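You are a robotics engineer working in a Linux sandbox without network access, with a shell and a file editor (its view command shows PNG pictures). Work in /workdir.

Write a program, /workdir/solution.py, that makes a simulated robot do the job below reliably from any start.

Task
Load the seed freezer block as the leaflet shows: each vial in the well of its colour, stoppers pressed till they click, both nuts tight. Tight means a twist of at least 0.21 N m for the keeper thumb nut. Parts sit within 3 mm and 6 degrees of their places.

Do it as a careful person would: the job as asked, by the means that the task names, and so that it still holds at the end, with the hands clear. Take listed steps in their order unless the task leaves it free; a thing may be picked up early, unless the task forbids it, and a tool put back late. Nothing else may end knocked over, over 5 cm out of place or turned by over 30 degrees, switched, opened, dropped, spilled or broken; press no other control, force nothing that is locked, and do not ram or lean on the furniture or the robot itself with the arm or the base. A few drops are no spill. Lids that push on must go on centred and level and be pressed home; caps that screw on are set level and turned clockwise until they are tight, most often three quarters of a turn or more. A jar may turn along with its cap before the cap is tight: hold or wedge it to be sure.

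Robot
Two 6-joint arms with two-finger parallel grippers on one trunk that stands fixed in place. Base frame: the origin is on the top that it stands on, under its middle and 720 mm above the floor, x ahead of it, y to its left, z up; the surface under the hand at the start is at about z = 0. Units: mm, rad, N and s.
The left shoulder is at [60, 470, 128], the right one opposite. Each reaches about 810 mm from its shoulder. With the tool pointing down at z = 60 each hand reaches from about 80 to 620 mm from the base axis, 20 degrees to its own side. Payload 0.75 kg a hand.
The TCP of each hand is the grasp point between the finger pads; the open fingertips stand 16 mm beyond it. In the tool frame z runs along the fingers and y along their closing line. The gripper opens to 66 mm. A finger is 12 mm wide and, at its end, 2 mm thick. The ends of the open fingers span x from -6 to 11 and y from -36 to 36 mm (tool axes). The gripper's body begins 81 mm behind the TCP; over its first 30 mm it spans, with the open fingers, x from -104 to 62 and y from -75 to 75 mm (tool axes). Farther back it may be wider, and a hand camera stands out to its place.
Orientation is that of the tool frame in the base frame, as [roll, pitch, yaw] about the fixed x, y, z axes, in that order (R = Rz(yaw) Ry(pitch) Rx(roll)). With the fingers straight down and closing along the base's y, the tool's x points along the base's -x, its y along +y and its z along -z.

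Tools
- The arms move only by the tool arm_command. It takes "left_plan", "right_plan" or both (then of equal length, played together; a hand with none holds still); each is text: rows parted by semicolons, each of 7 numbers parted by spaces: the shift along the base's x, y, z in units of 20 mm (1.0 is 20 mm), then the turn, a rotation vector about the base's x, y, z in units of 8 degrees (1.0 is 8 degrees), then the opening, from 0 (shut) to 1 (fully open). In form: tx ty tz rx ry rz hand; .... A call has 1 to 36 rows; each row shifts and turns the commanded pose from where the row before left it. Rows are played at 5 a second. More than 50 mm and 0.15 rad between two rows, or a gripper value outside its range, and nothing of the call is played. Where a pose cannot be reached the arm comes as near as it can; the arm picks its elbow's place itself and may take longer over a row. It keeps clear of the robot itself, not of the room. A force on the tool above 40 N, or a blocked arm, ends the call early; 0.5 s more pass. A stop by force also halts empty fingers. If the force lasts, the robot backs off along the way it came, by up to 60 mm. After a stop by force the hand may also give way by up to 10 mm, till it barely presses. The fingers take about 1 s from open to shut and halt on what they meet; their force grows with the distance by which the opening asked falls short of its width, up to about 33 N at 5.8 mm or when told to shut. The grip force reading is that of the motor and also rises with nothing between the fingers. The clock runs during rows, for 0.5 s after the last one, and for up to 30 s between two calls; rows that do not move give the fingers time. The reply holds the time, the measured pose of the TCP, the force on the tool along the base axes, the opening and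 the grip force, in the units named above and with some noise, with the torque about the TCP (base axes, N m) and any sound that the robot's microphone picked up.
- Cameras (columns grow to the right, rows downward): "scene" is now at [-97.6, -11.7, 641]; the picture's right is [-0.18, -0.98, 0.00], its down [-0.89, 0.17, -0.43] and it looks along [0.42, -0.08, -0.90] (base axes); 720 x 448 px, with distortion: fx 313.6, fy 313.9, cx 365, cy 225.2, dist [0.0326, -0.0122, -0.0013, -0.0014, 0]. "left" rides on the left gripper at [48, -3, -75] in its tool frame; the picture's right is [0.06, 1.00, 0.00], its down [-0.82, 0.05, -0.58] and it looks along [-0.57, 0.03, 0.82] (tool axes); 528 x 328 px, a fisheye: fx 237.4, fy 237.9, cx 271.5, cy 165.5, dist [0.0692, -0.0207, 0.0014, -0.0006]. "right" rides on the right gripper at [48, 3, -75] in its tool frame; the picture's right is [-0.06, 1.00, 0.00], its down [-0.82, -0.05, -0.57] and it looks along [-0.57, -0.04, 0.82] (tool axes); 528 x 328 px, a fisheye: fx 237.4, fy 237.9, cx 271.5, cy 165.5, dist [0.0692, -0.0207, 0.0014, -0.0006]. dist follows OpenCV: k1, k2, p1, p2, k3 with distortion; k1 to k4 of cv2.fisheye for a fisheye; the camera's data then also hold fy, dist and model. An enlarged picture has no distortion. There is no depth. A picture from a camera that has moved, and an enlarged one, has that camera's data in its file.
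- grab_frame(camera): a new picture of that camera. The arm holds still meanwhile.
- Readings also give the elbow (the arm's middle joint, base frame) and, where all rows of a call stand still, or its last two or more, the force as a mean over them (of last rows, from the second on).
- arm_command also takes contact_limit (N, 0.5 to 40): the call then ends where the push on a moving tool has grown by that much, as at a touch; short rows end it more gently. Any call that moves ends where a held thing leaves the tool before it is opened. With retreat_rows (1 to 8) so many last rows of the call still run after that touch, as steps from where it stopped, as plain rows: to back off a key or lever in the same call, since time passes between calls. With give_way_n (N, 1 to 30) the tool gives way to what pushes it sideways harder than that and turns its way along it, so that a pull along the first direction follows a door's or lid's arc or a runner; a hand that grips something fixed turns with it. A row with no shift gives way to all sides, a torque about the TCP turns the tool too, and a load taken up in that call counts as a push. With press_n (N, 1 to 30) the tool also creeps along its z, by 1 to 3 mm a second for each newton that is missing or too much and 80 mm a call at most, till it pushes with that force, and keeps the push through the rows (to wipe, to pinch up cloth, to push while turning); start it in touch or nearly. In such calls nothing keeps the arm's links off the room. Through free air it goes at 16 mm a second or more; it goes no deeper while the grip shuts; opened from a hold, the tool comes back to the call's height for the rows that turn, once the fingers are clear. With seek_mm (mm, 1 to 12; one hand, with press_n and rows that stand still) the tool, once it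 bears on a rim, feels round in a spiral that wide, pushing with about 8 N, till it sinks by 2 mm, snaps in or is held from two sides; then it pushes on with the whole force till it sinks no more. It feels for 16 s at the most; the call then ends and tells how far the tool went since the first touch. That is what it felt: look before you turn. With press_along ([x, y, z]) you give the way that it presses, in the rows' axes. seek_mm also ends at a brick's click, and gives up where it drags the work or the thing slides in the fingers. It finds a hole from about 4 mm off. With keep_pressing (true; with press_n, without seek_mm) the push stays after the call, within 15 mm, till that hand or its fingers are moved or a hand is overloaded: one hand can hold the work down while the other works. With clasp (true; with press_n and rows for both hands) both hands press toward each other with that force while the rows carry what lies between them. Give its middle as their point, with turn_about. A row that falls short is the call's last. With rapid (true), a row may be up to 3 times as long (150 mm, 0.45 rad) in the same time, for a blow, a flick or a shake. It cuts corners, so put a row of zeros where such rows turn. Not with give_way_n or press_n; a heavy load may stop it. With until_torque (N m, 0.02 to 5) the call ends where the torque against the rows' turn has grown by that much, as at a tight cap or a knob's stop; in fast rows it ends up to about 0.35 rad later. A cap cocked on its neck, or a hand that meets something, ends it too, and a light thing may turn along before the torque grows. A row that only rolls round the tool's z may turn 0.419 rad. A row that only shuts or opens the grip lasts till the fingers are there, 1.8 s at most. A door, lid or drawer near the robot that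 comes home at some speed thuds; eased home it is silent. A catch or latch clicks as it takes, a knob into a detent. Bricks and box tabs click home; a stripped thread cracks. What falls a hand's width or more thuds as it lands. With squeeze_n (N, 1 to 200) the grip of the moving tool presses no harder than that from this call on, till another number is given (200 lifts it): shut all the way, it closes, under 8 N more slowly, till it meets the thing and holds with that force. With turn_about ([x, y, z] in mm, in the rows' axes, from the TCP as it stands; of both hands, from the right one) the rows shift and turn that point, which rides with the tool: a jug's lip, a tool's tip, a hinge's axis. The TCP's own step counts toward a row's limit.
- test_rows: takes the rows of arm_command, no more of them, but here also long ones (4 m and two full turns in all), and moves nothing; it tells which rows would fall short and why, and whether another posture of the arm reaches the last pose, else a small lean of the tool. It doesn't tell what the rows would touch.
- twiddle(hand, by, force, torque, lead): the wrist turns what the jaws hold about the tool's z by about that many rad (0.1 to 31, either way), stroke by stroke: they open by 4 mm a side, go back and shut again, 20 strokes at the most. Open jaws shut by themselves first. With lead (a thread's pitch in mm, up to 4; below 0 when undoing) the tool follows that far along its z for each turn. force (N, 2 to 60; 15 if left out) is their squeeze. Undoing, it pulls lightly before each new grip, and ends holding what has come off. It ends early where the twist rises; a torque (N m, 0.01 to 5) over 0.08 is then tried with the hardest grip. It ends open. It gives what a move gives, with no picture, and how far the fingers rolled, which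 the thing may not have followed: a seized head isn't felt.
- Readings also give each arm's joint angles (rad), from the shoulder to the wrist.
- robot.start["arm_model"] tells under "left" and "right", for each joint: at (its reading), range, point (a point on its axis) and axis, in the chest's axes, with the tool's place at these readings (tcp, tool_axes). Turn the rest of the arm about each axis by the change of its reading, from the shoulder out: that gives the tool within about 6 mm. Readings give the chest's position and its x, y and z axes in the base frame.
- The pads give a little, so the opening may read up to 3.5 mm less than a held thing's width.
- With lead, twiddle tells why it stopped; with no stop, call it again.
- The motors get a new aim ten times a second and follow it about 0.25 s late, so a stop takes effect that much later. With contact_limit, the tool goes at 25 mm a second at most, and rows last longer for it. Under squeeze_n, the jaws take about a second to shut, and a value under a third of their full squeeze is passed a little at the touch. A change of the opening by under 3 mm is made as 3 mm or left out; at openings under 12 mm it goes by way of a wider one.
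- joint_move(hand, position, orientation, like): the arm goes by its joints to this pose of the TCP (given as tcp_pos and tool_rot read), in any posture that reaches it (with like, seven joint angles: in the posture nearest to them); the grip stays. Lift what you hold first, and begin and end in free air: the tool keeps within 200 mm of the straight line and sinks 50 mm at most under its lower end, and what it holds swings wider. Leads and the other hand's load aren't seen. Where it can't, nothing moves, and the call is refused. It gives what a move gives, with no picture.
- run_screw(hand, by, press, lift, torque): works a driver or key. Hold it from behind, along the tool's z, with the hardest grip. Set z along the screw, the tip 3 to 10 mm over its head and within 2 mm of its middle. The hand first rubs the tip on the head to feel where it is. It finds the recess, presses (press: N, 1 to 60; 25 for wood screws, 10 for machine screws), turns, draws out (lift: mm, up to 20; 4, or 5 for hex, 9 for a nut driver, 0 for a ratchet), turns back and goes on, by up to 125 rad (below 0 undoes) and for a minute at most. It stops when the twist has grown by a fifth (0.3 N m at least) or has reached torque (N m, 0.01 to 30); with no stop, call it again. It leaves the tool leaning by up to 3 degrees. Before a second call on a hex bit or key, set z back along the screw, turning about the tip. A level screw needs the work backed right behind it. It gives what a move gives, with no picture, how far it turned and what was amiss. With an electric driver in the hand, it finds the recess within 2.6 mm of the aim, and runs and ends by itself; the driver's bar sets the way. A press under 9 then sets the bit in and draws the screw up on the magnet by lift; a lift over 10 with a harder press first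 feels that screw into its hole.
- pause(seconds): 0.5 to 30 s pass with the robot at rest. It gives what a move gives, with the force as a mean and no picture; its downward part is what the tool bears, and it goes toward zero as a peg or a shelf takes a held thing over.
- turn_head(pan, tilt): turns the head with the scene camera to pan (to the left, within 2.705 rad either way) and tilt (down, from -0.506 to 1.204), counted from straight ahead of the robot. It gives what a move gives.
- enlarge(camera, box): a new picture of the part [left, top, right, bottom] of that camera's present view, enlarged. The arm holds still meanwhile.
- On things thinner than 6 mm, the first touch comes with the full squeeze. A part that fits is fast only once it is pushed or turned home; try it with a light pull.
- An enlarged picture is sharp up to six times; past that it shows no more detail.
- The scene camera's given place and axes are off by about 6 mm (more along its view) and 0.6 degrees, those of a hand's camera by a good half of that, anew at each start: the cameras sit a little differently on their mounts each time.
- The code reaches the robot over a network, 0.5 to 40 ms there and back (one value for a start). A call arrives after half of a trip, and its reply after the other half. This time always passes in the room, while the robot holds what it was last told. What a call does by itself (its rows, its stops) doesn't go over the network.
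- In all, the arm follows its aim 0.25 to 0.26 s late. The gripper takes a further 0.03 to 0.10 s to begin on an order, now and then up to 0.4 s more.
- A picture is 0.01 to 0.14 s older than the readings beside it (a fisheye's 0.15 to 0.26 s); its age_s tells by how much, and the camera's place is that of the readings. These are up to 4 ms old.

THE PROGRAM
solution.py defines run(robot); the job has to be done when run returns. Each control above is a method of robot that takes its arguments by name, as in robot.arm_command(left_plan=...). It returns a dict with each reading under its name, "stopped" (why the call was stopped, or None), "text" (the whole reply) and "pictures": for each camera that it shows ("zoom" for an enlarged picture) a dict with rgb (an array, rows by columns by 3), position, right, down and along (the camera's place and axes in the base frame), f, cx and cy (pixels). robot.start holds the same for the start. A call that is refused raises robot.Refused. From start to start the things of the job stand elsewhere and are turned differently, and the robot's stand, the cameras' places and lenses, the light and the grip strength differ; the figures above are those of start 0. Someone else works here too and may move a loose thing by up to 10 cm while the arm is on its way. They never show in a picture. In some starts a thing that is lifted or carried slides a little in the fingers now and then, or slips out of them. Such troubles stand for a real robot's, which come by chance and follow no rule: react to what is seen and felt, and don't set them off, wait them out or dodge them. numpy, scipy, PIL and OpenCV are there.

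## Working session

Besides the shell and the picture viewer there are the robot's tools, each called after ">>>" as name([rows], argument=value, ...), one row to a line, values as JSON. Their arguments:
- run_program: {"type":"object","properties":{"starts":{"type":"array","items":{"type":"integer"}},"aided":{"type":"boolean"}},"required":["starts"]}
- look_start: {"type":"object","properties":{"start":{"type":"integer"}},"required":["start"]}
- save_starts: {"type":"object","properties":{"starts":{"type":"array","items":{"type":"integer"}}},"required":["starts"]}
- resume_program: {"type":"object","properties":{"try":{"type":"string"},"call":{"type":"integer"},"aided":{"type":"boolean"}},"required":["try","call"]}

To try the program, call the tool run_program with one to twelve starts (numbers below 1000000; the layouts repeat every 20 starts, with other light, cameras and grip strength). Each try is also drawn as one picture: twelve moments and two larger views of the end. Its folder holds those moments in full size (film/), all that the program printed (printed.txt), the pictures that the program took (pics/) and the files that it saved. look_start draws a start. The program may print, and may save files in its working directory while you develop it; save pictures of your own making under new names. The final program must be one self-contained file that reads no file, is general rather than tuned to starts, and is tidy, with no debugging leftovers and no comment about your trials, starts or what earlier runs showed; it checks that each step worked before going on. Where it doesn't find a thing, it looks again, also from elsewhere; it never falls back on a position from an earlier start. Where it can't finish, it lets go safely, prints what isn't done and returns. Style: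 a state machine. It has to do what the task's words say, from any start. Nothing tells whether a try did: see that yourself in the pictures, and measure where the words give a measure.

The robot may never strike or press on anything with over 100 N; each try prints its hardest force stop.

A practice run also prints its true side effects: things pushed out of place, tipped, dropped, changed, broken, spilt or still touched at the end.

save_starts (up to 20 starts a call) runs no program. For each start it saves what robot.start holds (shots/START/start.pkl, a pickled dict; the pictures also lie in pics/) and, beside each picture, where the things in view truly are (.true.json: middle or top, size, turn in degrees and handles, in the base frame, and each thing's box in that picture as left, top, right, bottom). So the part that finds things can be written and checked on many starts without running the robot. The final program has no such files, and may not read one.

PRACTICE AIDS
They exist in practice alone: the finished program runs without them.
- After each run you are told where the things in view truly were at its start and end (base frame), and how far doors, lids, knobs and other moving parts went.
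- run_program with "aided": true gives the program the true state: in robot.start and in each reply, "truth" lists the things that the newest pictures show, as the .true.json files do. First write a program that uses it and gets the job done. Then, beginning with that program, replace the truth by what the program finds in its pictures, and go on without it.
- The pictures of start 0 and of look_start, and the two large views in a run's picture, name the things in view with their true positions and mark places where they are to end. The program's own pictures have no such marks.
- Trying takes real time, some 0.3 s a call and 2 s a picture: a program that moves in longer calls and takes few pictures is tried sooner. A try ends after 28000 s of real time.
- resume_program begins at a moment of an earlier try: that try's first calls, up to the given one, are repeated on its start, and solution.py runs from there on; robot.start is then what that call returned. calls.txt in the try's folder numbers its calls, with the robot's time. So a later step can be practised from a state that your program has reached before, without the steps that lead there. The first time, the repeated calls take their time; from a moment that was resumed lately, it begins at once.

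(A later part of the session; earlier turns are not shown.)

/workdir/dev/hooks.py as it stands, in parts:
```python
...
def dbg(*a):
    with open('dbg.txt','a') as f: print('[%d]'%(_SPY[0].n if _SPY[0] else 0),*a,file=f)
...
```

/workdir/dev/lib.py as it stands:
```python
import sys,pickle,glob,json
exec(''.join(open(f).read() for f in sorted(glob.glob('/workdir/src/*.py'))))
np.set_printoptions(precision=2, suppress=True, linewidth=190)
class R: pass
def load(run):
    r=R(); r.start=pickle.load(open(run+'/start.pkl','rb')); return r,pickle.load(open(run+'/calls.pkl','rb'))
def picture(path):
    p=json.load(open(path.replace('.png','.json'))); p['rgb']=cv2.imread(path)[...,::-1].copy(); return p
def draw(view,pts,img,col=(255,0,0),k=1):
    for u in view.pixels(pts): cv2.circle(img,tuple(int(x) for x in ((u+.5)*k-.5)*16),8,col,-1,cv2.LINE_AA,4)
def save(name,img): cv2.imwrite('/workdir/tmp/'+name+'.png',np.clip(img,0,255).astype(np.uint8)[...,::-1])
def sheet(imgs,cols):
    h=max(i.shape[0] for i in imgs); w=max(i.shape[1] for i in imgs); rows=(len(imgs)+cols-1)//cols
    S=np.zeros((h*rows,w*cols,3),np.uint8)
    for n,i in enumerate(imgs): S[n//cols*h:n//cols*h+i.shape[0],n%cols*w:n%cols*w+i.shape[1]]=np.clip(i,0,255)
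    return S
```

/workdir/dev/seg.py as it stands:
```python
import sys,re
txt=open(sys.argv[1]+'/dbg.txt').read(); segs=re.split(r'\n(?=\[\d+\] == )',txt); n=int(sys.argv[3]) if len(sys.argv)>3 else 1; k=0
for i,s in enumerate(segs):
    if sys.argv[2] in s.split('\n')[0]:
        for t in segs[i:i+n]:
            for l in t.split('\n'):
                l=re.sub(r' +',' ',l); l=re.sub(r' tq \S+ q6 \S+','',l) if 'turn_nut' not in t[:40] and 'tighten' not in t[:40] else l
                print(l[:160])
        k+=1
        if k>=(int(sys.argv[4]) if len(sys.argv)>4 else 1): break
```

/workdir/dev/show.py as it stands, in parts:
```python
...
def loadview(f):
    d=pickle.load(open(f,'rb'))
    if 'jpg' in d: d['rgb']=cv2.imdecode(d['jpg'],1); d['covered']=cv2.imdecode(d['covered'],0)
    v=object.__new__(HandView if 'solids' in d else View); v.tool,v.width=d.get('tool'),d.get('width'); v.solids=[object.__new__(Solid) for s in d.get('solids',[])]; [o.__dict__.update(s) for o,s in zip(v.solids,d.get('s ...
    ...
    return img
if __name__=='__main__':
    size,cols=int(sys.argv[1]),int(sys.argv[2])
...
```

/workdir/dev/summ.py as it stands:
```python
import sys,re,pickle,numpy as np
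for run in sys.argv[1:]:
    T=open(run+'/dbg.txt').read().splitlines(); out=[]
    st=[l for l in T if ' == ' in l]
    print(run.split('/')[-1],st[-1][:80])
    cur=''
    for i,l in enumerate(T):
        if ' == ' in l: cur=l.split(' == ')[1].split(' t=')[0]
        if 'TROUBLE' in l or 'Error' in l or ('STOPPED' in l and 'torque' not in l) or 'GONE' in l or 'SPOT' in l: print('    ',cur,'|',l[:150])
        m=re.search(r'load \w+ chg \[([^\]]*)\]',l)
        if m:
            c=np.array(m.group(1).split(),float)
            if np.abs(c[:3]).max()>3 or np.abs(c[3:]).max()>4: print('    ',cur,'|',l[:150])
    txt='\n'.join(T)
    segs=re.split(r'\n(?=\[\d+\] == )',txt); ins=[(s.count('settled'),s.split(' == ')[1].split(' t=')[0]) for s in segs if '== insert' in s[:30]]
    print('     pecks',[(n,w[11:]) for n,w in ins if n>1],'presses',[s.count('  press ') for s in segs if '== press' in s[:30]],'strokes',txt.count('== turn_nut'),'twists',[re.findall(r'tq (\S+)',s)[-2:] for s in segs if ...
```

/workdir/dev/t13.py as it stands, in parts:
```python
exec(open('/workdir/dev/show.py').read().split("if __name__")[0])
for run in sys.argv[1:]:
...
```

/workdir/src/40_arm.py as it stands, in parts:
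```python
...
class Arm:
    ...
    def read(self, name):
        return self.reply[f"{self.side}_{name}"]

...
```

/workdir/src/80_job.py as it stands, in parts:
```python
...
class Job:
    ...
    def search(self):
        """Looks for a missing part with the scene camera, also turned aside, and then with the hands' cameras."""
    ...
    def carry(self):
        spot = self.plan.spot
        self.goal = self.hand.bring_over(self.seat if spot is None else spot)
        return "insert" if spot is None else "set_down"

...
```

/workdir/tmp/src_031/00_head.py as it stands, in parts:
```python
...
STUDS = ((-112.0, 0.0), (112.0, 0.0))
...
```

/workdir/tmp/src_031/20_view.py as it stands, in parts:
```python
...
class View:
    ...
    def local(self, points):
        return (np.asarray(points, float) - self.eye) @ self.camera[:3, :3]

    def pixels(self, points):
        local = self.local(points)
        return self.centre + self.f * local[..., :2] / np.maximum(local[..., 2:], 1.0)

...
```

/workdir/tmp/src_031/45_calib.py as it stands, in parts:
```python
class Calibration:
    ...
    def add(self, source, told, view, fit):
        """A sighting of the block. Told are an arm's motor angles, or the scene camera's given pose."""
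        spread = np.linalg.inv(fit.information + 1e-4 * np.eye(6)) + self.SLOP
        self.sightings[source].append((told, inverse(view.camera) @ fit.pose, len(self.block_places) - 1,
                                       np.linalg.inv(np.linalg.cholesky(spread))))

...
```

```bash
cd /workdir && cat src/55_scan.py src/25_head.py | head -260; python3 dev/summ.py runs/033_start4[2459] runs/033_start5[45] | cut -c1-190
```

```text
# ---------------------------------------------------------------- finding things

SHADES = {name: code for code, name in enumerate(["other", "hidden", "table", "wood", "grey", "white", *TINTS])}
GRID_STEP = 3.0
GRID = np.stack(np.meshgrid(np.arange(-90, 780, GRID_STEP), np.arange(-660, 660, GRID_STEP), [0.0], indexing="ij"),
                -1)[:, :, 0]


def shade_table():
    """The shade of each colour, for chromas from -2 to 2 in steps of 0.02."""
    tones = np.stack(np.meshgrid(*[np.linspace(-2, 2, 201)] * 2, indexing="ij"), -1) - GREY
    table = np.zeros(tones.shape[:2], np.uint8)
    for name, tint in {"table": chroma(TABLE_COLOUR), "wood": WOOD, **TINTS}.items():
        size, way = np.linalg.norm(tint - GREY), unit(tint - GREY)
        along, across = tones @ way, np.abs(tones @ [-way[1], way[0]])
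        table[(along > 0.55 * size) & (along < 1.55 * size) & (across < 0.07 + 0.15 * along)] = SHADES[name]
    table[np.linalg.norm(tones - [0.03, -0.02], axis=-1) < 0.15] = SHADES["grey"]
    return table


SHADE_TABLE = shade_table()


def shades_of(view):
    """Sorts a picture's pixels by colour, with the table as the measure of the light."""
    few = view.rgb[::5, ::5]
    red, blue = np.moveaxis(chroma(few), -1, 0)
    teal = (red > -0.5) & (red < -0.12) & (np.abs(blue + 0.1) < 0.18) & (view.covered[::5, ::5] == 0)
    gains = TABLE_COLOUR / np.median(few[teal], 0) if teal.mean() > 0.02 else 1.0
    rgb = view.rgb * np.float32(gains)
    red, blue = np.moveaxis(np.clip(np.round(chroma(rgb) / 0.02) + 100, 0, 200).astype(np.uint8), -1, 0)
    shades = SHADE_TABLE[red, blue]
    shades[rgb.max(-1) < 0.3 * TABLE_COLOUR[1]] = SHADES["grey"]
    shades[(shades == SHADES["grey"]) & (rgb[..., 1] > 1.2 * TABLE_COLOUR[1])] = SHADES["white"]
    shades[view.covered > 0] = SHADES["hidden"]
    return shades


def border_probes(values, half, gap):
    """Probes that ask for a map's values just inside a rectangle's border and for none just outside."""
    spots = np.array([(x, y) for x in (-1, -0.5, 0, 0.5, 1) for y in (-1, 1)] + [(-1, 0), (1, 0)])
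    outward, rest = np.trunc(spots), 1 - values
    return ([(values, spot * half - gap * way) for spot, way in zip(spots, outward)]
            + [(rest, spot * half + gap * way) for spot, way in zip(spots, outward)])


def kind_of_cap(view, top):
    """Tells a nut from a stopper by the dark hole in its top."""
    hole, face = (view.colours(carry(top, circle_points(radius, 0, 8))).mean(-1) for radius in (1.2, 7))
    return "nut" if np.median(hole) < 0.62 * np.median(face) else "stopper"


class Scan:
    """Searches a wide picture for things: by their colours first, then by their outlines."""

    def __init__(self, view, world, centre=(0, 0), reach=2000):
        self.view, self.world = view, world
        middle = (np.asarray(centre[:2]) - GRID[0, 0, :2]) / GRID_STEP
        self.window = tuple(slice(max(0, int(m - reach / GRID_STEP)), int(m + reach / GRID_STEP) + 1) for m in middle)
        self.grid = GRID[self.window]
        self.shades = shades_of(view)
        self.toward = unit((view.eye - self.grid) * [1, 1, 0])

    def shade_at(self, points):
        return self.view.look_up(self.shades, points, SHADES["hidden"])

    def layer(self, name, z):
        """A map of where a shade is seen, if it lies at some height."""
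        return (self.shade_at(self.grid + z * UP) == SHADES[name]).astype(np.float32)

    def girdle(self, radius, angles, heights):
        """For each place on the grid, the shades on a cylinder there; the angle 0 faces the camera."""
        return np.array([self.shade_at(self.grid + radius * self.toward @ about(2, angle) + z * UP)
                         for angle in angles for z in heights])

    def peaks(self, score, least, most):
        """The places of the highest peaks of a map."""
        score = ndimage.uniform_filter(score.astype(np.float32), 3)
        places = []
        while len(places) < most and score.max() > least:
            places.append(self.grid[np.unravel_index(score.argmax(), score.shape)])
            score[np.linalg.norm(self.grid - places[-1], axis=-1) < 18] = 0
        return places

    def best_placing(self, probes, yaws):
        """The flat pose at which probes, each a map and a point of the body, have their highest mean."""
        best, pad, (rows, columns) = (-np.inf, None), 80, self.grid.shape[:2]
        maps = {id(values): np.pad(values.astype(np.float32), pad) for values, _ in probes}
        for yaw in yaws:
            total = 0
            for values, point in probes:
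                row, column = pad + np.round(about(2, yaw)[:2, :2] @ point / GRID_STEP).astype(int)
                total = total + maps[id(values)][row:row + rows, column:column + columns]
            if total.max() > best[0] * len(probes):
                place = self.grid[np.unravel_index(total.argmax(), total.shape)]
                best = total.max() / len(probes), flat_pose(*place[:2], yaw)
        return best

    def hide(self, solids):
        mask = self.view.outline(hulls_of(solids), 2)
        self.view.covered |= mask
        self.shades[mask > 0] = SHADES["hidden"]

    def hide_block(self):
        self.hide(self.world.robot_solids + self.world.load_solids() + solids_of("block", self.world.block))

    def bare(self, part):
        """Whether the table shows where a part should be."""
        points = part.middle + circle_points(5, 0.25 * HEIGHTS[part.kind], 8)
        return np.mean(self.shade_at(points) == SHADES["table"]) > 0.8

    def fit(self, name, where, reach, turning=0.001):
        return locate(self.view, OUTLINES[name], where, reach, [8, 8, 0.5, 0.002, 0.002, turning])

    def fit_long(self, name, where, degrees):
        """Fits a thing that may also be turned by so many degrees."""
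        yaws = np.radians(np.arange(-degrees, degrees + 1, 3))
        return max((self.fit(name, where @ flat_pose(0, 0, yaw), 12, 0.1) for yaw in yaws), key=lambda fit: fit.count)

    # the things that stay

    def table(self):
        """A map of the table's top, short of its edges."""
        patches, count = ndimage.label(ndimage.binary_opening(self.layer("table", 0), iterations=2))
        sizes = np.bincount(patches.ravel())[patches]
        cells = np.argwhere((patches > 0) & (sizes > 400))[:, ::-1].astype(np.int32)
        if not len(cells):
            return None
        top = cv2.fillConvexPoly(np.zeros(patches.shape, np.uint8), cv2.convexHull(cells), 1)
        return ndimage.binary_erosion(top, iterations=5)

    def block(self):
        level = self.shade_at(self.grid + BLOCK_TOP * UP)
        radii = GRID_STEP * np.hypot(*np.mgrid[-7:8, -7:8])
        ring = ((radii > 12.5) & (radii < 20.5)).astype(np.float32)
        probes = [(cv2.filter2D((level == SHADES[name]).astype(np.float32), -1, ring / ring.sum()), WELLS[name])
                  for name in TINTS]
        score, where = self.best_placing(probes, np.radians(np.arange(0, 360, 3)))
        return where if score > 0.15 else None

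    def rack(self):
        score, where = self.best_placing(border_probes(ndimage.uniform_filter(self.layer("wood", RACK_TOP), 3), RACK_HALF, 5),
                                    np.radians(np.arange(0, 180, 2)))
        return self.fit_long("rack", where, 6).pose if score > 0.7 else None

    def leaflet(self):
        self.hide_block()
        paper = ndimage.uniform_filter(self.layer("white", 0) + self.layer("grey", 0), 3)
        table, half = 1 - paper, LEAFLET_HALF[0]
        foot = np.linspace(-0.95, 0.95, 12) * half
        probes = ([(paper, (7, y)) for y in foot] + [(table, (-7, y)) for y in foot]
                  + [(values, (x, side * (half + out))) for x in (15, 30) for side in (-1, 1)
                     for values, out in ((paper, -9), (table, 15))])
        score, where = self.best_placing(probes, np.radians(np.arange(-40, 41, 1.5)))
        return self.fit_long("leaflet", where, 6).pose if score > 0.72 else None

    # the loose parts

    def floor(self, place):
        """The height at which a part stands at a place."""
        rack = self.world.places.get("rack")
        return RACK_FLOOR * bool(rack is not None and solids_of("rack", rack)[0].distance(place + 5 * UP) < 0)

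    def vials(self, free):
        labels = self.girdle(12, np.linspace(-0.9, 0.9, 5), (26, 34, 42, 50))
        beside = self.girdle(24, (-1.9, -1.4, 1.4, 1.9), (30, 46))
        for colour in TINTS:
            score = (labels == SHADES[colour]).mean(0) - (beside == SHADES[colour]).mean(0)
            for place in self.peaks(score * free, 0.35, 5):
                fit = self.fit(f"{colour} vial", pose(place + self.floor(place) * UP), 8)
                if fit.share > 0.5:
                    yield Part("vial", fit.pose, colour)
                    break

    def cartridges(self, free):
        side = np.isin(self.girdle(12, (-0.7, 0, 0.7), (6, 16, 62)), [SHADES["white"], SHADES["grey"]]).mean(0)
        top = (self.girdle(7, np.arange(6) * np.pi / 3, [HEIGHTS["cartridge"]]) == SHADES["white"]).mean(0)
        beside = (self.girdle(24, (-1.6, 1.6), (30, 50, 68)) == SHADES["white"]).mean(0)
        fits = [self.fit("cartridge", pose(place + self.floor(place) * UP), 8)
                for place in self.peaks((side * top - 0.3 * beside) * free, 0.45, 10)]
        best = max(fits, key=lambda fit: fit.count, default=None)
        if best and best.share > 0.6:
            yield Part("cartridge", best.pose)

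    def plates(self, free):
        light = self.view.colours(self.grid + 19 * UP).mean(-1)
        dark = (light < 0.8 * ndimage.uniform_filter(light, 21)) * self.layer("grey", 19) * free
        dark = ndimage.uniform_filter(dark, 3)
        rest = (1 - dark) * free
        probes = ([(dark, (x, 0)) for x in np.linspace(-28, 28, 8)]
                  + [(rest, (x, y)) for x in (-20, 0, 20) for y in (-24, 24)] + [(rest, (x, 0)) for x in (-52, 52)])
        score, where = self.best_placing(probes, np.radians(np.arange(0, 180, 6)))
        if score > 0.8:
            fit = self.fit_long("plate", where, 18)
            if fit.share > 0.5:
                yield Part("plate", fit.pose)

    def caps(self, free):
        """Stoppers and nuts."""
        angles = np.arange(8) * np.pi / 4
        top = self.girdle(8, angles, [17])
        score = (top == SHADES["grey"]).sum(0) / np.maximum((top != SHADES["hidden"]).sum(0), 5)
        score -= 0.6 * (self.girdle(24, angles, [12]) == SHADES["grey"]).mean(0)
        for place in self.peaks(score * free, 0.55, 20):
            fit = self.fit("nut", pose(place), 6)
            kind = kind_of_cap(self.view, fit.pose @ pose(HEIGHTS["nut"] * UP))
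            if kind == "stopper":
                fit = self.fit(kind, pose(place), 6)
            if fit.share > 0.6 and fit.count > 40:
                yield Part(kind, fit.pose)

    def parts(self):
        """All loose parts in sight. Each hides what lies behind it from the searches that follow."""
        fixed = self.world.solids(without=["rack", *self.world.loose])
        free = self.world.table[self.window] & (distance_to(fixed, self.grid + 3 * UP) > 8)
        self.hide_block()
        found = []
        for search in (self.vials, self.plates, self.cartridges, self.caps):
            for part in search(free):
                found.append(part)
                self.hide(part.solids())
                free = free & (distance_to(part.solids(), self.grid + 3 * UP) > 8)
        return found
def mosaic(whole, tiles):
    """One picture from enlarged parts of a whole one, each brought to the exposure of the whole."""
    f = min(tile["f"] for tile in tiles)
    low = f * np.min([-np.array([tile["cx"], tile["cy"]]) / tile["f"] for tile in tiles], 0)
    high = f * np.max([(np.array(tile["rgb"].shape[1::-1]) - [tile["cx"], tile["cy"]]) / tile["f"] for tile in tiles], 0)
    width, height = (high - low).astype(int)
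    rgb = np.zeros((height, width, 3), np.float32)
    for tile in tiles:
        centre, scale = np.array([tile["cx"], tile["cy"]]), f / tile["f"]
        rows, columns = np.mgrid[:tile["rgb"].shape[0]:6, :tile["rgb"].shape[1]:6]
        rays = np.stack([columns - centre[0], rows - centre[1], np.full(rows.shape, tile["f"])], -1)
        ratios = (sample(whole["rgb"], lens_pixels(whole, rays)) + 1.0) / (tile["rgb"][rows, columns] + 1.0)
        placing = np.column_stack([scale * np.eye(2), scale * (0.5 - centre) - low - 0.5])
        cv2.warpAffine((tile["rgb"] * np.median(ratios, (0, 1))).astype(np.float32), placing, (width, height), rgb,
                       borderMode=cv2.BORDER_TRANSPARENT)
    return dict(tiles[0], rgb=rgb, f=f, cx=-low[0], cy=-low[1])


def survey_picture(robot, pan):
    """A sharp picture of the table from the scene camera."""
    robot.turn_head(pan=pan, tilt=1.0)
    whole = robot.grab_frame(camera="scene")["pictures"]["scene"]
    boxes = [[left, top, left + 200, top + 125] for top in (60, 178, 296) for left in (75, 265, 455)]
    return mosaic(whole, [robot.enlarge(camera="scene", box=box)["pictures"]["zoom"] for box in boxes])


033_start42 [1234] == give_up the second nut t=1557 cpu 88 real 1837
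     insert the purple vial's stopper | [281]   load stopper chg [ 0.06 -0.11  0.71 -0.18 -5.32] grip pt [ 1.2  -0.05  8.82] lean 5.7 z 87.4 0.79 137 w 22.9
     choose the keeper plate | [532]   plan right 3.1 tilt 0.00 [ 480.48 -216.11   10.85] SPOT [174. -36.]
     insert the first nut | [602]   load nut chg [-0.88  0.12  0.29  0.71  5.  ] grip pt [ 2.46 -0.12  9.38] lean 5.8 z 116.8 0.99 138 w 26.7
     insert the first nut | [609]   load nut chg [-0.74 -0.    0.26  0.09  4.12] grip pt [ 2.32 -0.15  9.19] lean 4.3 z 122.0 1.00 139 w 26.7
     check the first nut | [794] TROUBLE the nut sits badly
     grasp the first nut | [815]   load nut chg [ 1.14  0.45  0.06  3.26 -5.7 ] grip pt [ 2.9  -0.17 10.61] lean 3.9 z 105.8 0.99 137 w 27.0
     carry the first nut | [817] STOPPED arm_command stopped in row 6 (left hand): the force on the tool passed its limit at 40 N (the readings are from after the stop); the com
     carry the first nut | [817] TROUBLE the left arm was stopped: stopped in row 6 (left hand): the force on the tool passed its limit at 40 N (the readings are from after the 
     insert the first nut | [845] TROUBLE the block isn't where it was
     check the first nut | [849] TROUBLE the nut sits badly
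     insert the first nut | [921] TROUBLE the block isn't where it was
     check the first nut | [927] TROUBLE the nut sits badly
     insert the first nut | [1050] TROUBLE the nut doesn't go in
     search the second nut | [1140] TROUBLE no nut is to be seen
     search the second nut | [1234] TROUBLE no nut is to be seen
     pecks [(6, "blue vial's stopper"), (3, "yellow vial's stopper"), (3, 'first nut'), (4, 'first nut'), (10, 'first nut')] presses [2, 0, 0, 0, 1, 2, 0] strokes 16 twists [['0.47', '0.44']
033_start44 [1086] == give_up the first nut t=1442 cpu 87 real 1625
     insert the orange vial's stopper | [336]   load stopper chg [-3.88 -0.45  3.45 -0.35  3.24] grip pt [ 2.64 -0.13  8.28] lean 3.6 z 83.6 0.93 156 w 23.9
     choose the keeper plate | [595]   plan left 12.4 tilt 0.52 [551.69  49.84   7.37] SPOT [198. -12.]
     grasp the keeper plate | [599] TROUBLE the nut isn't where it was
     choose the keeper plate | [612]   plan right 3.2 tilt 0.00 [ 559.97 -352.54   10.93] SPOT [174. -12.]
     release the keeper plate | [657] STOPPED arm_command stopped in row 1 (left hand): the force on the tool passed its limit at 40 N (the readings are from after the stop); the com
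     check the first nut | [900] TROUBLE the nut sits badly
     grasp the first nut | [922]   load nut chg [ 1.02  0.51 -0.91  2.83 -5.21] grip pt [ 2.39 -0.03 10.09] lean 3.4 z 102.6 1.00 139 w 26.8
     carry the first nut | [924] STOPPED arm_command stopped in row 4 (left hand): the force on the tool passed its limit at 40 N (the readings are from after the stop); the com
     carry the first nut | [924] TROUBLE the left arm was stopped: stopped in row 4 (left hand): the force on the tool passed its limit at 40 N (the readings are from after the 
     insert the first nut | [952] TROUBLE the block isn't where it was
     check the first nut | [956] TROUBLE the nut sits badly
     insert the first nut | [986] TROUBLE the block isn't where it was
     recover the first nut | [988] TROUBLE the left arm has fallen short
     check the first nut | [991] TROUBLE the nut isn't on its seat
     search the first nut | [1086] TROUBLE no nut is to be seen
     pecks [(2, 'yellow vial'), (2, "orange vial's stopper"), (5, "red vial's stopper"), (5, "yellow vial's stopper"), (5, "green vial's stopper")] presses [2, 3, 0, 1, 0, 2, 2] strokes 21 t
033_start45 [367] == give_up the cartridge t=455 cpu 54 real 504
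     check the cartridge | [160] TROUBLE the cartridge sits badly
     grasp the cartridge | [177] TROUBLE the cartridge isn't where it was
     search the cartridge | [273] TROUBLE no cartridge is to be seen
     search the cartridge | [367] TROUBLE no cartridge is to be seen
     pecks [] presses [] strokes 0 twists []
033_start49 [1049] == give_up the second nut t=1498 cpu 75 real 1747
     insert the first nut | [595]   load nut chg [-1.64  0.21  1.1   1.39  8.88] grip pt [ 1.59 -0.16  8.3 ] lean 9.1 z 123.4 0.99 136 w 26.8
     insert the first nut | [602]   load nut chg [-1.8   0.06  0.96  0.27 10.97] grip pt [ 1.18 -0.17  7.6 ] lean 10.8 z 123.7 0.98 136 w 26.8
     check the second nut | [834] TROUBLE the nut sits badly
     carry the second nut | [857] STOPPED arm_command stopped in row 5 (right hand): the force on the tool passed its limit at 40 N (the readings are from after the stop); the co
     carry the second nut | [857] TROUBLE the right arm was stopped: stopped in row 5 (right hand): the force on the tool passed its limit at 40 N (the readings are from after th
     search the second nut | [955] TROUBLE no nut is to be seen
     search the second nut | [1049] TROUBLE no nut is to be seen
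     pecks [(6, "yellow vial's stopper"), (3, "green vial's stopper"), (2, 'keeper plate'), (3, 'first nut'), (2, 'second nut')] presses [2, 2, 0, 2, 3, 1, 0] strokes 16 twists [['0.39', '0.
033_start54 [1107] == give_up the second nut t=1555 cpu 82 real 1805
     grasp the red vial's stopper | [360] TROUBLE the stopper isn't where it was
     check the second nut | [894] TROUBLE the nut sits badly
     grasp the second nut | [915]   load nut chg [ 1.04 -0.6  -0.63 -2.95 -4.51] grip pt [ 2.55 -0.03 11.34] lean 3.4 z 104.9 0.98 136 w 26.8
     carry the second nut | [917] STOPPED arm_command stopped in row 5 (right hand): the force on the tool passed its limit at 40 N (the readings are from after the stop); the co
     carry the second nut | [917] TROUBLE the right arm was stopped: stopped in row 5 (right hand): the force on the tool passed its limit at 40 N (the readings are from after th
     search the second nut | [1013] TROUBLE no nut is to be seen
     search the second nut | [1107] TROUBLE no nut is to be seen
     pecks [(2, 'blue vial'), (2, 'first nut')] presses [0, 2, 2, 0, 2, 0, 2] strokes 28 twists [['0.40', '0.46'], ['0.46', '0.44']]
033_start55 [1257] == give_up the second nut t=1765 cpu 90 real 2046
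     choose the green vial | [243]   plan left 4.6 tilt 0.00 [476.36 325.21  30.91] SPOT [150.  36.]
     insert the first nut | [619] TROUBLE the nut doesn't go in
     insert the second nut | [757] TROUBLE the block isn't where it was
     insert the second nut | [802] TROUBLE the block isn't where it was
     recover the second nut | [817]   load nut chg [ 1.2   0.43 -0.77  2.65 -8.31] grip pt [ 2.27 -0.29 10.59] lean 8.6 z 123.0 0.99 137 w 25.9
     choose the second nut | [823]   plan left 7.4 tilt 0.00 [292.3  468.37   7.5 ] SPOT [150. -12.]
     check the second nut | [1141] TROUBLE the nut sits badly
     grasp the second nut | [1161] TROUBLE the right arm has fallen short
     search the second nut | [1257] TROUBLE no nut is to be seen
     pecks [(10, 'first nut'), (3, 'second nut')] presses [2, 0, 0, 0, 2, 2, 2] strokes 34 twists [['0.42', '0.39'], ['0.33', '0.37']]
```

```bash
cd /workdir && python3 dev/seg.py runs/033_start49 "insert the first nut" 1 | head -30; ls runs/033_start49/v_05[89]*; python3 dev/show.py 520 2 $(ls runs/033_start49/v_05[89]*block.pkl | head -1) $(ls runs/033_start55/v_05[3-9]*block.pkl | head -3 | tail -1) $(ls runs/033_start42/v_059*block.pkl | head -1) $(ls runs/033_start55/v_07[5-9]*block.pkl | head -1)
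```

```text
[585] == insert the first nut t=735 cpu 43 real 810
[587] block left 4 [ 3.93 0.62 -2.64 0.03 -0.03 -0.09] 0.97 97
[588] load nut chg [ 0.03 -0.02 -0.02 -0.05 -0.04] grip pt [ 1.65 -0.1 9.27] lean 0.1 z 123.8 0.98 133 w 26.8
[590] settled [-0.32 0.23 -0.99] q [-0.73 0.38 1.5 -0.05 1.25 -0.16]
[591] push -0.5 3 miss [ 0.72 -0.17 6.86] load [350.2 194.95 98.85] F [3.4, -3.8, 21.4] 
[592] push -2.5 4 miss [ 1.49 -1.05 7.29] load [351.17 194. 97.77] F [2.5, -0.9, 21.3] 
[594] block left 4 [-0.64 0.13 -3.52 0.03 -0.07 0.07] 0.96 104
[595] load nut chg [-1.64 0.21 1.1 1.39 8.88] grip pt [ 1.59 -0.16 8.3 ] lean 9.1 z 123.4 0.99 136 w 26.8
[597] settled [0.07 0.06 0.45] q [-0.73 0.28 1.65 -0.06 1.05 -0.15]
[598] push -0.5 4 miss [ 1.05 -0.95 7.56] load [350.59 194.74 98.6 ] F [1.1, -1.6, 20.0] 
[599] push -2.5 4 miss [ 2.3 -1.42 8.56] load [351.95 194.19 98.09] F [2.1, -0.6, 19.5] 
[601] block left 4 [-2.57 0.22 -0.05 -0.02 -0.12 0.06] 0.96 157
[602] load nut chg [-1.8 0.06 0.96 0.27 10.97] grip pt [ 1.18 -0.17 7.6 ] lean 10.8 z 123.7 0.98 136 w 26.8
[606] settled [ 0.12 -0.42 0.15] q [-0.74 0.17 1.82 -0.04 0.8 -0.17]
[607] push -0.5 4 miss [0.39 0.42 0.5 ] load [349.67 198.13 94.92] F [1.2, -1.2, 13.6] 
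[608] push -1.5 1 miss [ 0.51 -0.48 1.59] load [349.66 198.17 95.01] F [-2.0, 1.0, 10.6] 
runs/033_start49/v_0580_find.pkl
runs/033_start49/v_0583_load.pkl
runs/033_start49/v_0585_load.pkl
runs/033_start49/v_0587_block.pkl
runs/033_start49/v_0588_load.pkl
runs/033_start49/v_0594_block.pkl
runs/033_start49/v_0595_load.pkl
```

View /workdir/tmp/a.png

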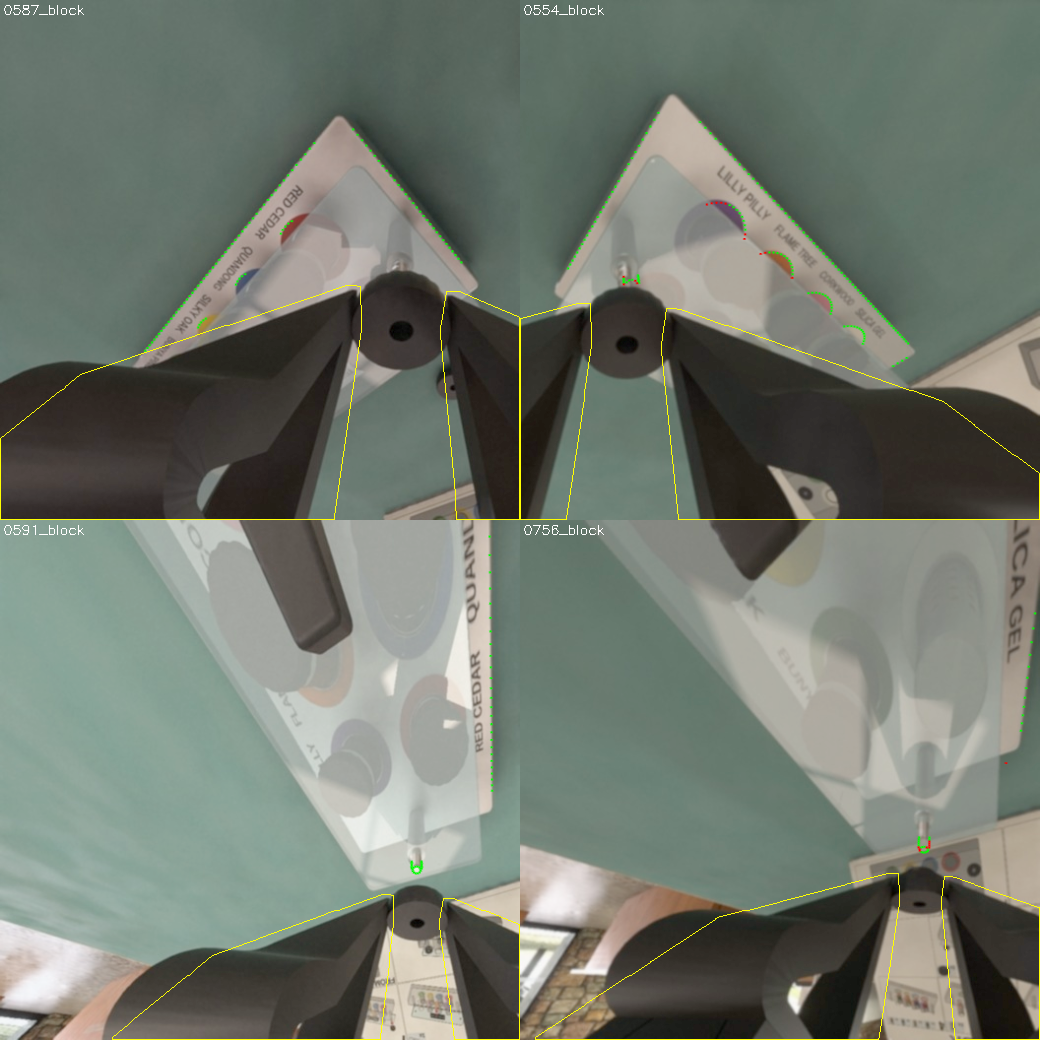

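```bash
cd /workdir && cat > dev/t21.py <<'EOF'
import re,glob,sys
for run in sorted(glob.glob('runs/03[13]_start*')):
    txt=open(run+'/dbg.txt').read(); segs=re.split(r'\n(?=\[\d+\] == )',txt); out=[]
    for i,s in enumerate(segs[:-1]):
        if re.search(r'== insert the \w+ nut',s[:60]) and 'turn_nut' in segs[i+1][:40]:
            L=re.findall(r'load \[([^\]]*)\]',s); out.append(L[-1].split()[2])
    for i,s in enumerate(segs[:-1]):
        if '== tighten' in s[:40]:
            L=re.findall(r'load \[([^\]]*)\]',s)
            if L: out.append('T'+L[-1].split()[2])
    print(run,out)
EOF
python3 dev/t21.py
cat > dev/t22.py <<'EOF'
exec(open('/workdir/dev/show.py').read().split("if __name__")[0])
import re
ims=[]
for run in sorted(glob.glob('runs/03[13]_start*')):
    txt=open(run+'/dbg.txt').read(); segs=re.split(r'\n(?=\[\d+\] == )',txt); seen=set()
    for s in segs:
        m=re.search(r'== insert the (\w+) nut',s[:60])
        if m and m.group(1) not in seen:
            seen.add(m.group(1)); n=re.search(r'\[(\d+)\]\s+block',s).group(1)
            v,d=loadview('%s/v_%04d_block.pkl'%(run,int(n))); st=STUDS[m.group(1)=='second']
            c=v.pixels(carry(d['where'],[*st,94])); sc=v.f/v.local(carry(d['where'],[*st,94]))[2]; h=16*sc
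            M=np.array([[90/h,0,90-90/h*c[0]],[0,90/h,90-90/h*c[1]]]); im=cv2.warpAffine(d['rgb'],M,(180,180),flags=cv2.INTER_CUBIC)
            cv2.putText(im,'%s %.1f'%(run[-7:],sc),(2,12),0,.4,(255,255,0),1); ims.append(im)
save('a',sheet(ims,6))
EOF
python3 dev/t22.py
```

```text
runs/031_start1 ['95.32', '95.51', 'T89.37', 'T88.48']
runs/031_start19 ['95.51', '95.01', 'T89.76', 'T89.42']
runs/031_start3 ['95.48', '95.26', 'T89.36', 'T89.63']
runs/033_start40 ['94.74', '97.7', '94.53', 'T88.84', 'T89.4', 'T88.81']
runs/033_start42 ['94.76', 'T89.21']
runs/033_start44 ['95.51', 'T89.38']
runs/033_start45 []
runs/033_start46 ['95.89', '95.18', 'T89.71', 'T88.78']
runs/033_start47 ['95.58', '96.09', 'T89.21', 'T90.83']
runs/033_start48 ['95.96', '95.12', 'T88.44', 'T89.24']
runs/033_start49 ['95.01', '95.18', 'T88.96', 'T89.58']
runs/033_start51 ['95.84', '95.89', 'T90.03', 'T90.01']
runs/033_start54 ['94.06', '95.13', 'T88.49', 'T89.02']
runs/033_start55 ['95.53', '95.35', 'T89.75', 'T89.64']
runs/033_start57 ['96.', '95.34', 'T89.42', 'T89.56']
```

View /workdir/tmp/a.png

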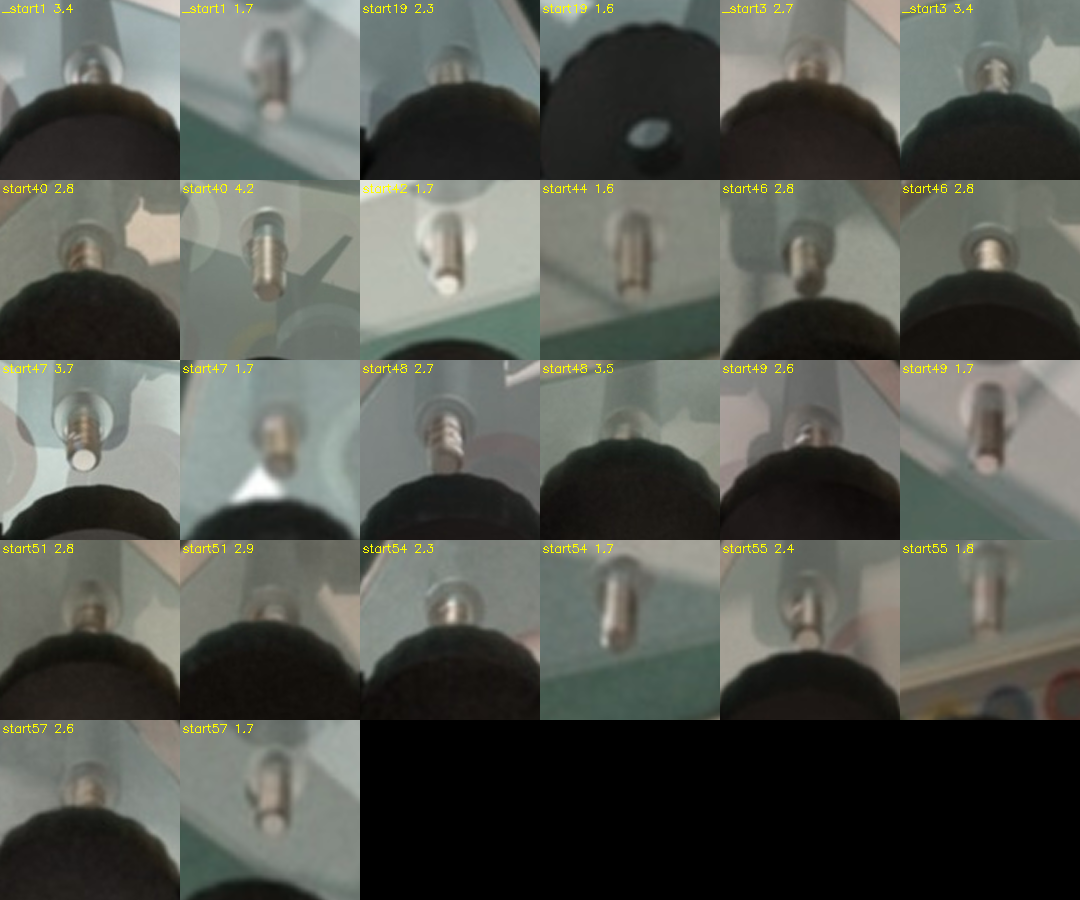

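```bash
cd /workdir && python3 dev/seg.py runs/033_start45 "insert the cartridge" 7 | cut -c1-170; ls runs/033_start45/v_01[4-7]*; python3 dev/show.py 420 3 runs/033_start45/v_01[4-7]*find.pkl runs/033_start45/v_015*{block,load}.pkl
```

```text
[147] == insert the cartridge t=232 cpu 18 real 237
[149] block right 4 [ 0.02 0.03 -1.15 -0.04 0.06 0.22] 0.88 296
[150] load cartridge chg [ 0.4 -0.01 0.05 0.14 -2.75] grip pt [ 3.12 -0.04 3.46] lean 2.9 z 45.2 0.90 117 w 22.4
[153] settled [ 0.29 0.02 -0.37] q [ 0.59 0.84 1. 0.54 1.54 -2.07]
[154] push -0.5 5 miss [ 0.37 -0.09 2.98] load [ 398.43 -127.03 24.73] F [-0.6, -0.4, 8.5] 
[155] push -1.5 6 miss [0.73 0.16 2.66] load [ 398.76 -126.73 10.41] F [12.7, 4.6, 15.9] 
[156] push -3.5 1 miss [0.71 0.08 2.55] load [ 398.79 -126.73 10.3 ] F [6.0, 2.1, 15.7] 
[157] push -6.0 1 miss [0.71 0.08 2.45] load [ 398.79 -126.73 10.2 ] F [6.9, -0.4, 20.0] 
[157] == release the cartridge t=242 cpu 19 real 249
[159] == check the cartridge t=246 cpu 19 real 252
[160] find cartridge off [ 0.62 0.4 19.9 0. ] at [ 398.54 -127.72 29.9 ] 0.66 86 truth [ 403. -124. 46.] 1 
[160] TROUBLE the cartridge sits badly
[160] == recover the cartridge t=246 cpu 19 real 253
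[173] scan 15 -> 15 
[173] == choose the cartridge t=257 cpu 22 real 269
[173] plan right 0.0 tilt 0.00 [ 398.54 -127.72 66.15] 
[173] == approach the cartridge t=257 cpu 22 real 270
[175] scan 15 -> 15 
[175] == grasp the cartridge t=264 cpu 22 real 274
[177] find cartridge off [ 0.72 -1.23 -0.11 -0. ] at [ 397.28 -128.39 29.79] 0.50 64 truth [ 403. -124. 46.] 1 NONE
[177] TROUBLE the cartridge isn't where it was
runs/033_start45/v_0142_find.pkl
runs/033_start45/v_0145_load.pkl
runs/033_start45/v_0147_load.pkl
runs/033_start45/v_0149_block.pkl
runs/033_start45/v_0150_load.pkl
runs/033_start45/v_0160_find.pkl
runs/033_start45/v_0173_scan.pkl
runs/033_start45/v_0175_scan.pkl
runs/033_start45/v_0177_find.pklTraceback (most recent call last):
  File "/workdir/dev/show.py", line 17, in <module>
    save('a',sheet([overlay(f,size) for f in sys.argv[3:]],cols))
                    ~~~~~~~^^^^^^^^
  File "/workdir/dev/show.py", line 7, in overlay
    v,d=loadview(f); k=size/v.size[0]; img=cv2.resize(d['rgb'],None,fx=k,fy=k,interpolation=cv2.INTER_AREA if k<1 else cv2.INTER_CUBIC)
        ~~~~~~~~^^^
  File "/workdir/dev/show.py", line 3, in loadview
    d=pickle.load(open(f,'rb'))
                  ~~~~^^^^^^^^
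FileNotFoundError: [Errno 2] No such file or directory: 'runs/033_start45/v_015*block.pkl'
```

View /workdir/tmp/a.png

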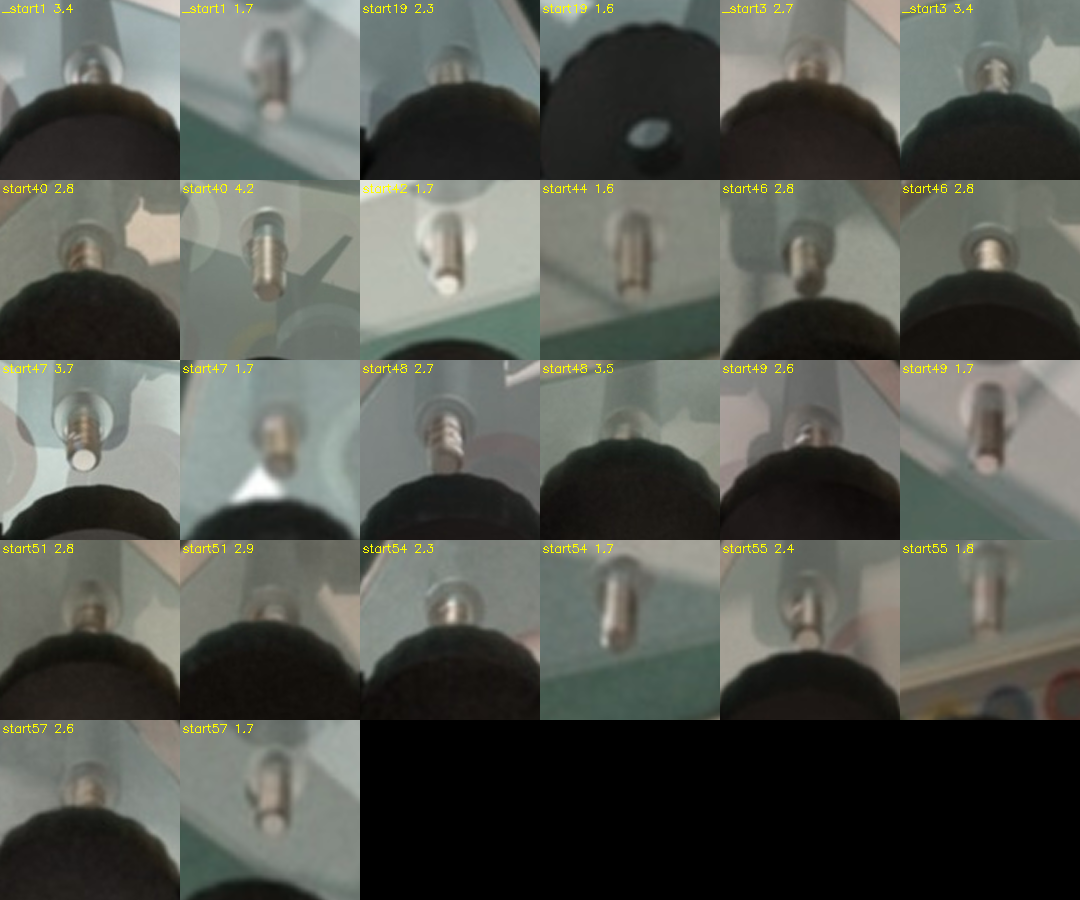

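```bash
cd /workdir && python3 dev/show.py 360 3 runs/033_start45/v_01{42,60,77}_find.pkl runs/033_start45/v_01{45,47,50}_load.pkl
```

```text
(no output)
```

View /workdir/tmp/a.png

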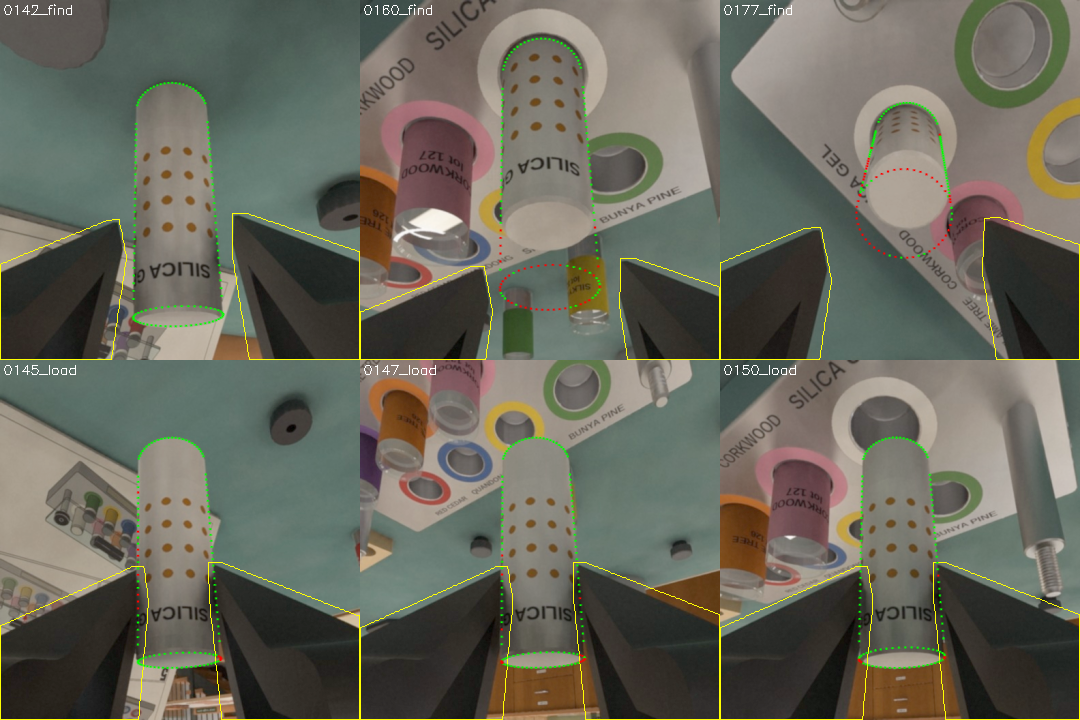

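```bash
cd /workdir && python3 dev/seg.py runs/033_start44 "insert the red vial's stopper" 2 | cut -c1-150 | grep -v "^\S* load"; python3 dev/seg.py runs/033_start42 "insert the blue vial's stopper" 1 | cut -c1-150| grep -v "^\S* load" | head -16; cat dev/t19.py dev/t20.py
```

```text
[390] == insert the red vial's stopper t=521 cpu 32 real 553
[392] block right 4 [ 0.48 -0.76 -0.06 0. -0.31 0.3 ] 0.87 146
[396] settled [-0.18 0.08 -0.3 ] q [ 0.96 0.94 0.85 0.1 0.59 -0.16]
[397] push -0.5 5 miss [0.59 2.04 7.71] load [449.95 92.2 72.33] F [5.1, 8.5, 10.3] 
[398] push -2.5 4 miss [0.86 3.08 9.66] load [450.44 93.31 72.31] F [7.2, 7.8, 12.9] 
[400] block right 4 [-0.31 0.17 0.72 0.07 -0.25 -0.04] 0.92 142
[406] settled [-0.73 0.42 1.44] q [ 0.96 0.94 0.85 0.08 0.6 -0.14]
[407] push -0.5 5 miss [0.47 1.49 7.13] load [450.22 91.62 72.62] F [5.2, 8.1, 8.3] 
[408] push -2.5 4 miss [0.48 1.58 9.02] load [450.27 91.69 72.51] F [-10.4, -14.8, 5.3] 
[410] block right 4 [ 0.11 -0.02 0.75 0.08 -0.29 -0.01] 0.91 141
[413] settled [-0.18 0.48 -0.62] q [ 0.96 0.94 0.85 0.07 0.59 -0.13]
[414] push -0.5 4 miss [0.24 2.86 7.25] load [448.21 93.19 72.72] F [4.7, 7.0, 10.2] 
[415] push -2.5 4 miss [-0.14 3.16 8.95] load [447.79 93.55 72.44] F [-2.4, -2.5, 9.9] 
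[417] block right 4 [-0.01 0.14 0.52 0.09 -0.23 -0.04] 0.92 138
[423] settled [-0.11 0.42 -0.09] q [ 0.96 0.95 0.84 0.07 0.6 -0.13]
[424] push -0.5 5 miss [2.47 1.65 7.66] load [454.08 91.2 72.96] F [4.7, 4.2, 9.3] 
[425] push -2.5 5 miss [1.71 2.47 9.3 ] load [453.3 92.16 72.63] F [4.7, 4.7, 12.9] 
[427] block right 4 [ 0.1 0.05 0.59 0.11 -0.28 0.05] 0.92 131
[430] settled [-0.34 -0.3 1.21] q [ 0.95 0.93 0.86 0.09 0.59 -0.16]
[431] push -0.5 5 miss [ 0.17 -0.73 1.36] load [449.32 87. 66.56] F [-0.2, -1.3, 4.9] 
[432] push -1.5 2 miss [-0.16 -1.22 2.67] load [449.23 88.38 66.37] F [-11.3, -16.7, 4.5] 
[433] push -3.5 1 miss [ 0.07 -0.64 2.86] load [449.5 89.03 66.58] F [-10.7, -13.1, 7.8] 
[434] push -6.0 1 miss [-0.16 -0.52 1.86] load [449.19 89.05 65.56] F [-7.3, -10.8, 11.8] 
[434] == press the red vial's stopper t=564 cpu 35 real 612
[435] press 6 F [2.8, 4.8, 12.4] at [448.79 88.11 64.95] snap
[436] push 0.0 1 miss [ 0.3 -0.19 0.12] load [449.04 87.95 65.07] F [0.7, 2.5, 3.8] snap
[396] == insert the blue vial's stopper t=505 cpu 32 real 532
[398] block left 4 [-0.01 0.35 -0.64 -0.13 -0.21 0. ] 0.86 227
[403] settled [ 0.13 -0.01 -0.36] q [-0.63 0.34 1.78 -0.58 0.48 0.85]
[404] push -0.5 5 miss [ 2.04 -2.8 7.9 ] load [406. 141.86 72.31] F [3.5, -3.7, 13.1] 
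[405] push -2.5 5 miss [ 2.4 -3.08 9.64] load [406.44 141.52 72.07] F [-1.6, 1.0, 16.1] 
[407] block left 4 [ 0.18 -0.25 0.18 -0.18 -0.17 -0.08] 0.85 212
[413] settled [ 0.53 -0.92 0.42] q [-0.63 0.34 1.78 -0.57 0.48 0.84]
[414] push -0.5 5 miss [ 3.09 -2.37 7.23] load [406.94 142.67 72.46] F [1.5, -1.9, 12.2] 
[415] push -2.5 5 miss [ 3.4 -2.84 8.81] load [407.29 142.08 72.07] F [2.4, -1.0, 16.4] 
[417] block left 4 [-0.16 0.37 0.18 -0.12 -0.14 -0.02] 0.85 216
[419] settled [-0.31 0.41 1.45] q [-0.64 0.33 1.79 -0.56 0.48 0.82]
[420] push -0.5 5 miss [ 1.37 -2.32 7.13] load [403.5 142.47 72.38] F [1.8, -0.2, 11.4] 
[421] push -2.5 4 miss [ 1.13 -2.56 8.74] load [403.31 142.22 72. ] F [-0.4, 0.0, 14.9] 
[423] block left 4 [ 0.19 -0.31 0.1 -0.15 -0.18 -0.06] 0.86 216
[427] settled [-0.15 -0.38 -0.35] q [-0.63 0.35 1.77 -0.58 0.49 0.85]
[428] push -0.5 5 miss [ 2.43 -2.58 7.61] load [407.94 142.15 72.74] F [-1.2, 0.8, 9.7] 
exec(open('/workdir/dev/lib.py').read())
def replay(run,side):
    r,L=load(run); a=Arm(r,side); C=a.kin.tool(a.aim); out=[]
    for n,name,k,rep in L:
        p=k.get(side+'_plan')
        if not p: continue
        rows=np.array([[float(x) for x in row.split()] for row in p.split(';')])
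        for row in rows: C=pose(C[:3,3]+20*row[:3],turn(np.radians(8*row[3:6]))@C[:3,:3])
        a.reply=rep
        if rep['stopped']: C=a.reading()
        q=a.motors(); qc=a.kin.joints(C)
        out.append((n,q,qc,a.motor_torques(),(qc-a.command(q,0))*STIFFNESS,a.friction(q),a.reading(),C,rep,rows))
    return a,out
if __name__=='__main__':
    a,o=replay(sys.argv[1],sys.argv[2])
    for n,q,qc,mt,sp,fr,T,C,rep,rows in o:
        if int(sys.argv[3])<=n<=int(sys.argv[4]): print(n,'z %.1f cmd %.1f'%(T[2,3],C[2,3]),'read',mt[:5],'spring',sp[:5],'fr',fr[1:3],'w',rep[a.side+'_grip_width'])
exec(open('/workdir/dev/t19.py').read().split("if __name__")[0])
a,o=replay(sys.argv[1],sys.argv[2]); last=np.zeros(6)
for n,q,qc,mt,sp,fr,T,C,rep,rows in o:
    E=a.kin.tool(a.command(q,mt)); d=np.r_[E[:3,3]-C[:3,3],np.degrees(turn_vector(E[:3,:3]@C[:3,:3].T))]
    if int(sys.argv[3])<=n<=int(sys.argv[4]): print(n,'felt-summed',d.round(1),'w',rep[a.side+'_grip_width'],len(rows),'sh %.1f'%mt[1],'el %.2f'%q[2],'z %.1f'%T[2,3])
```

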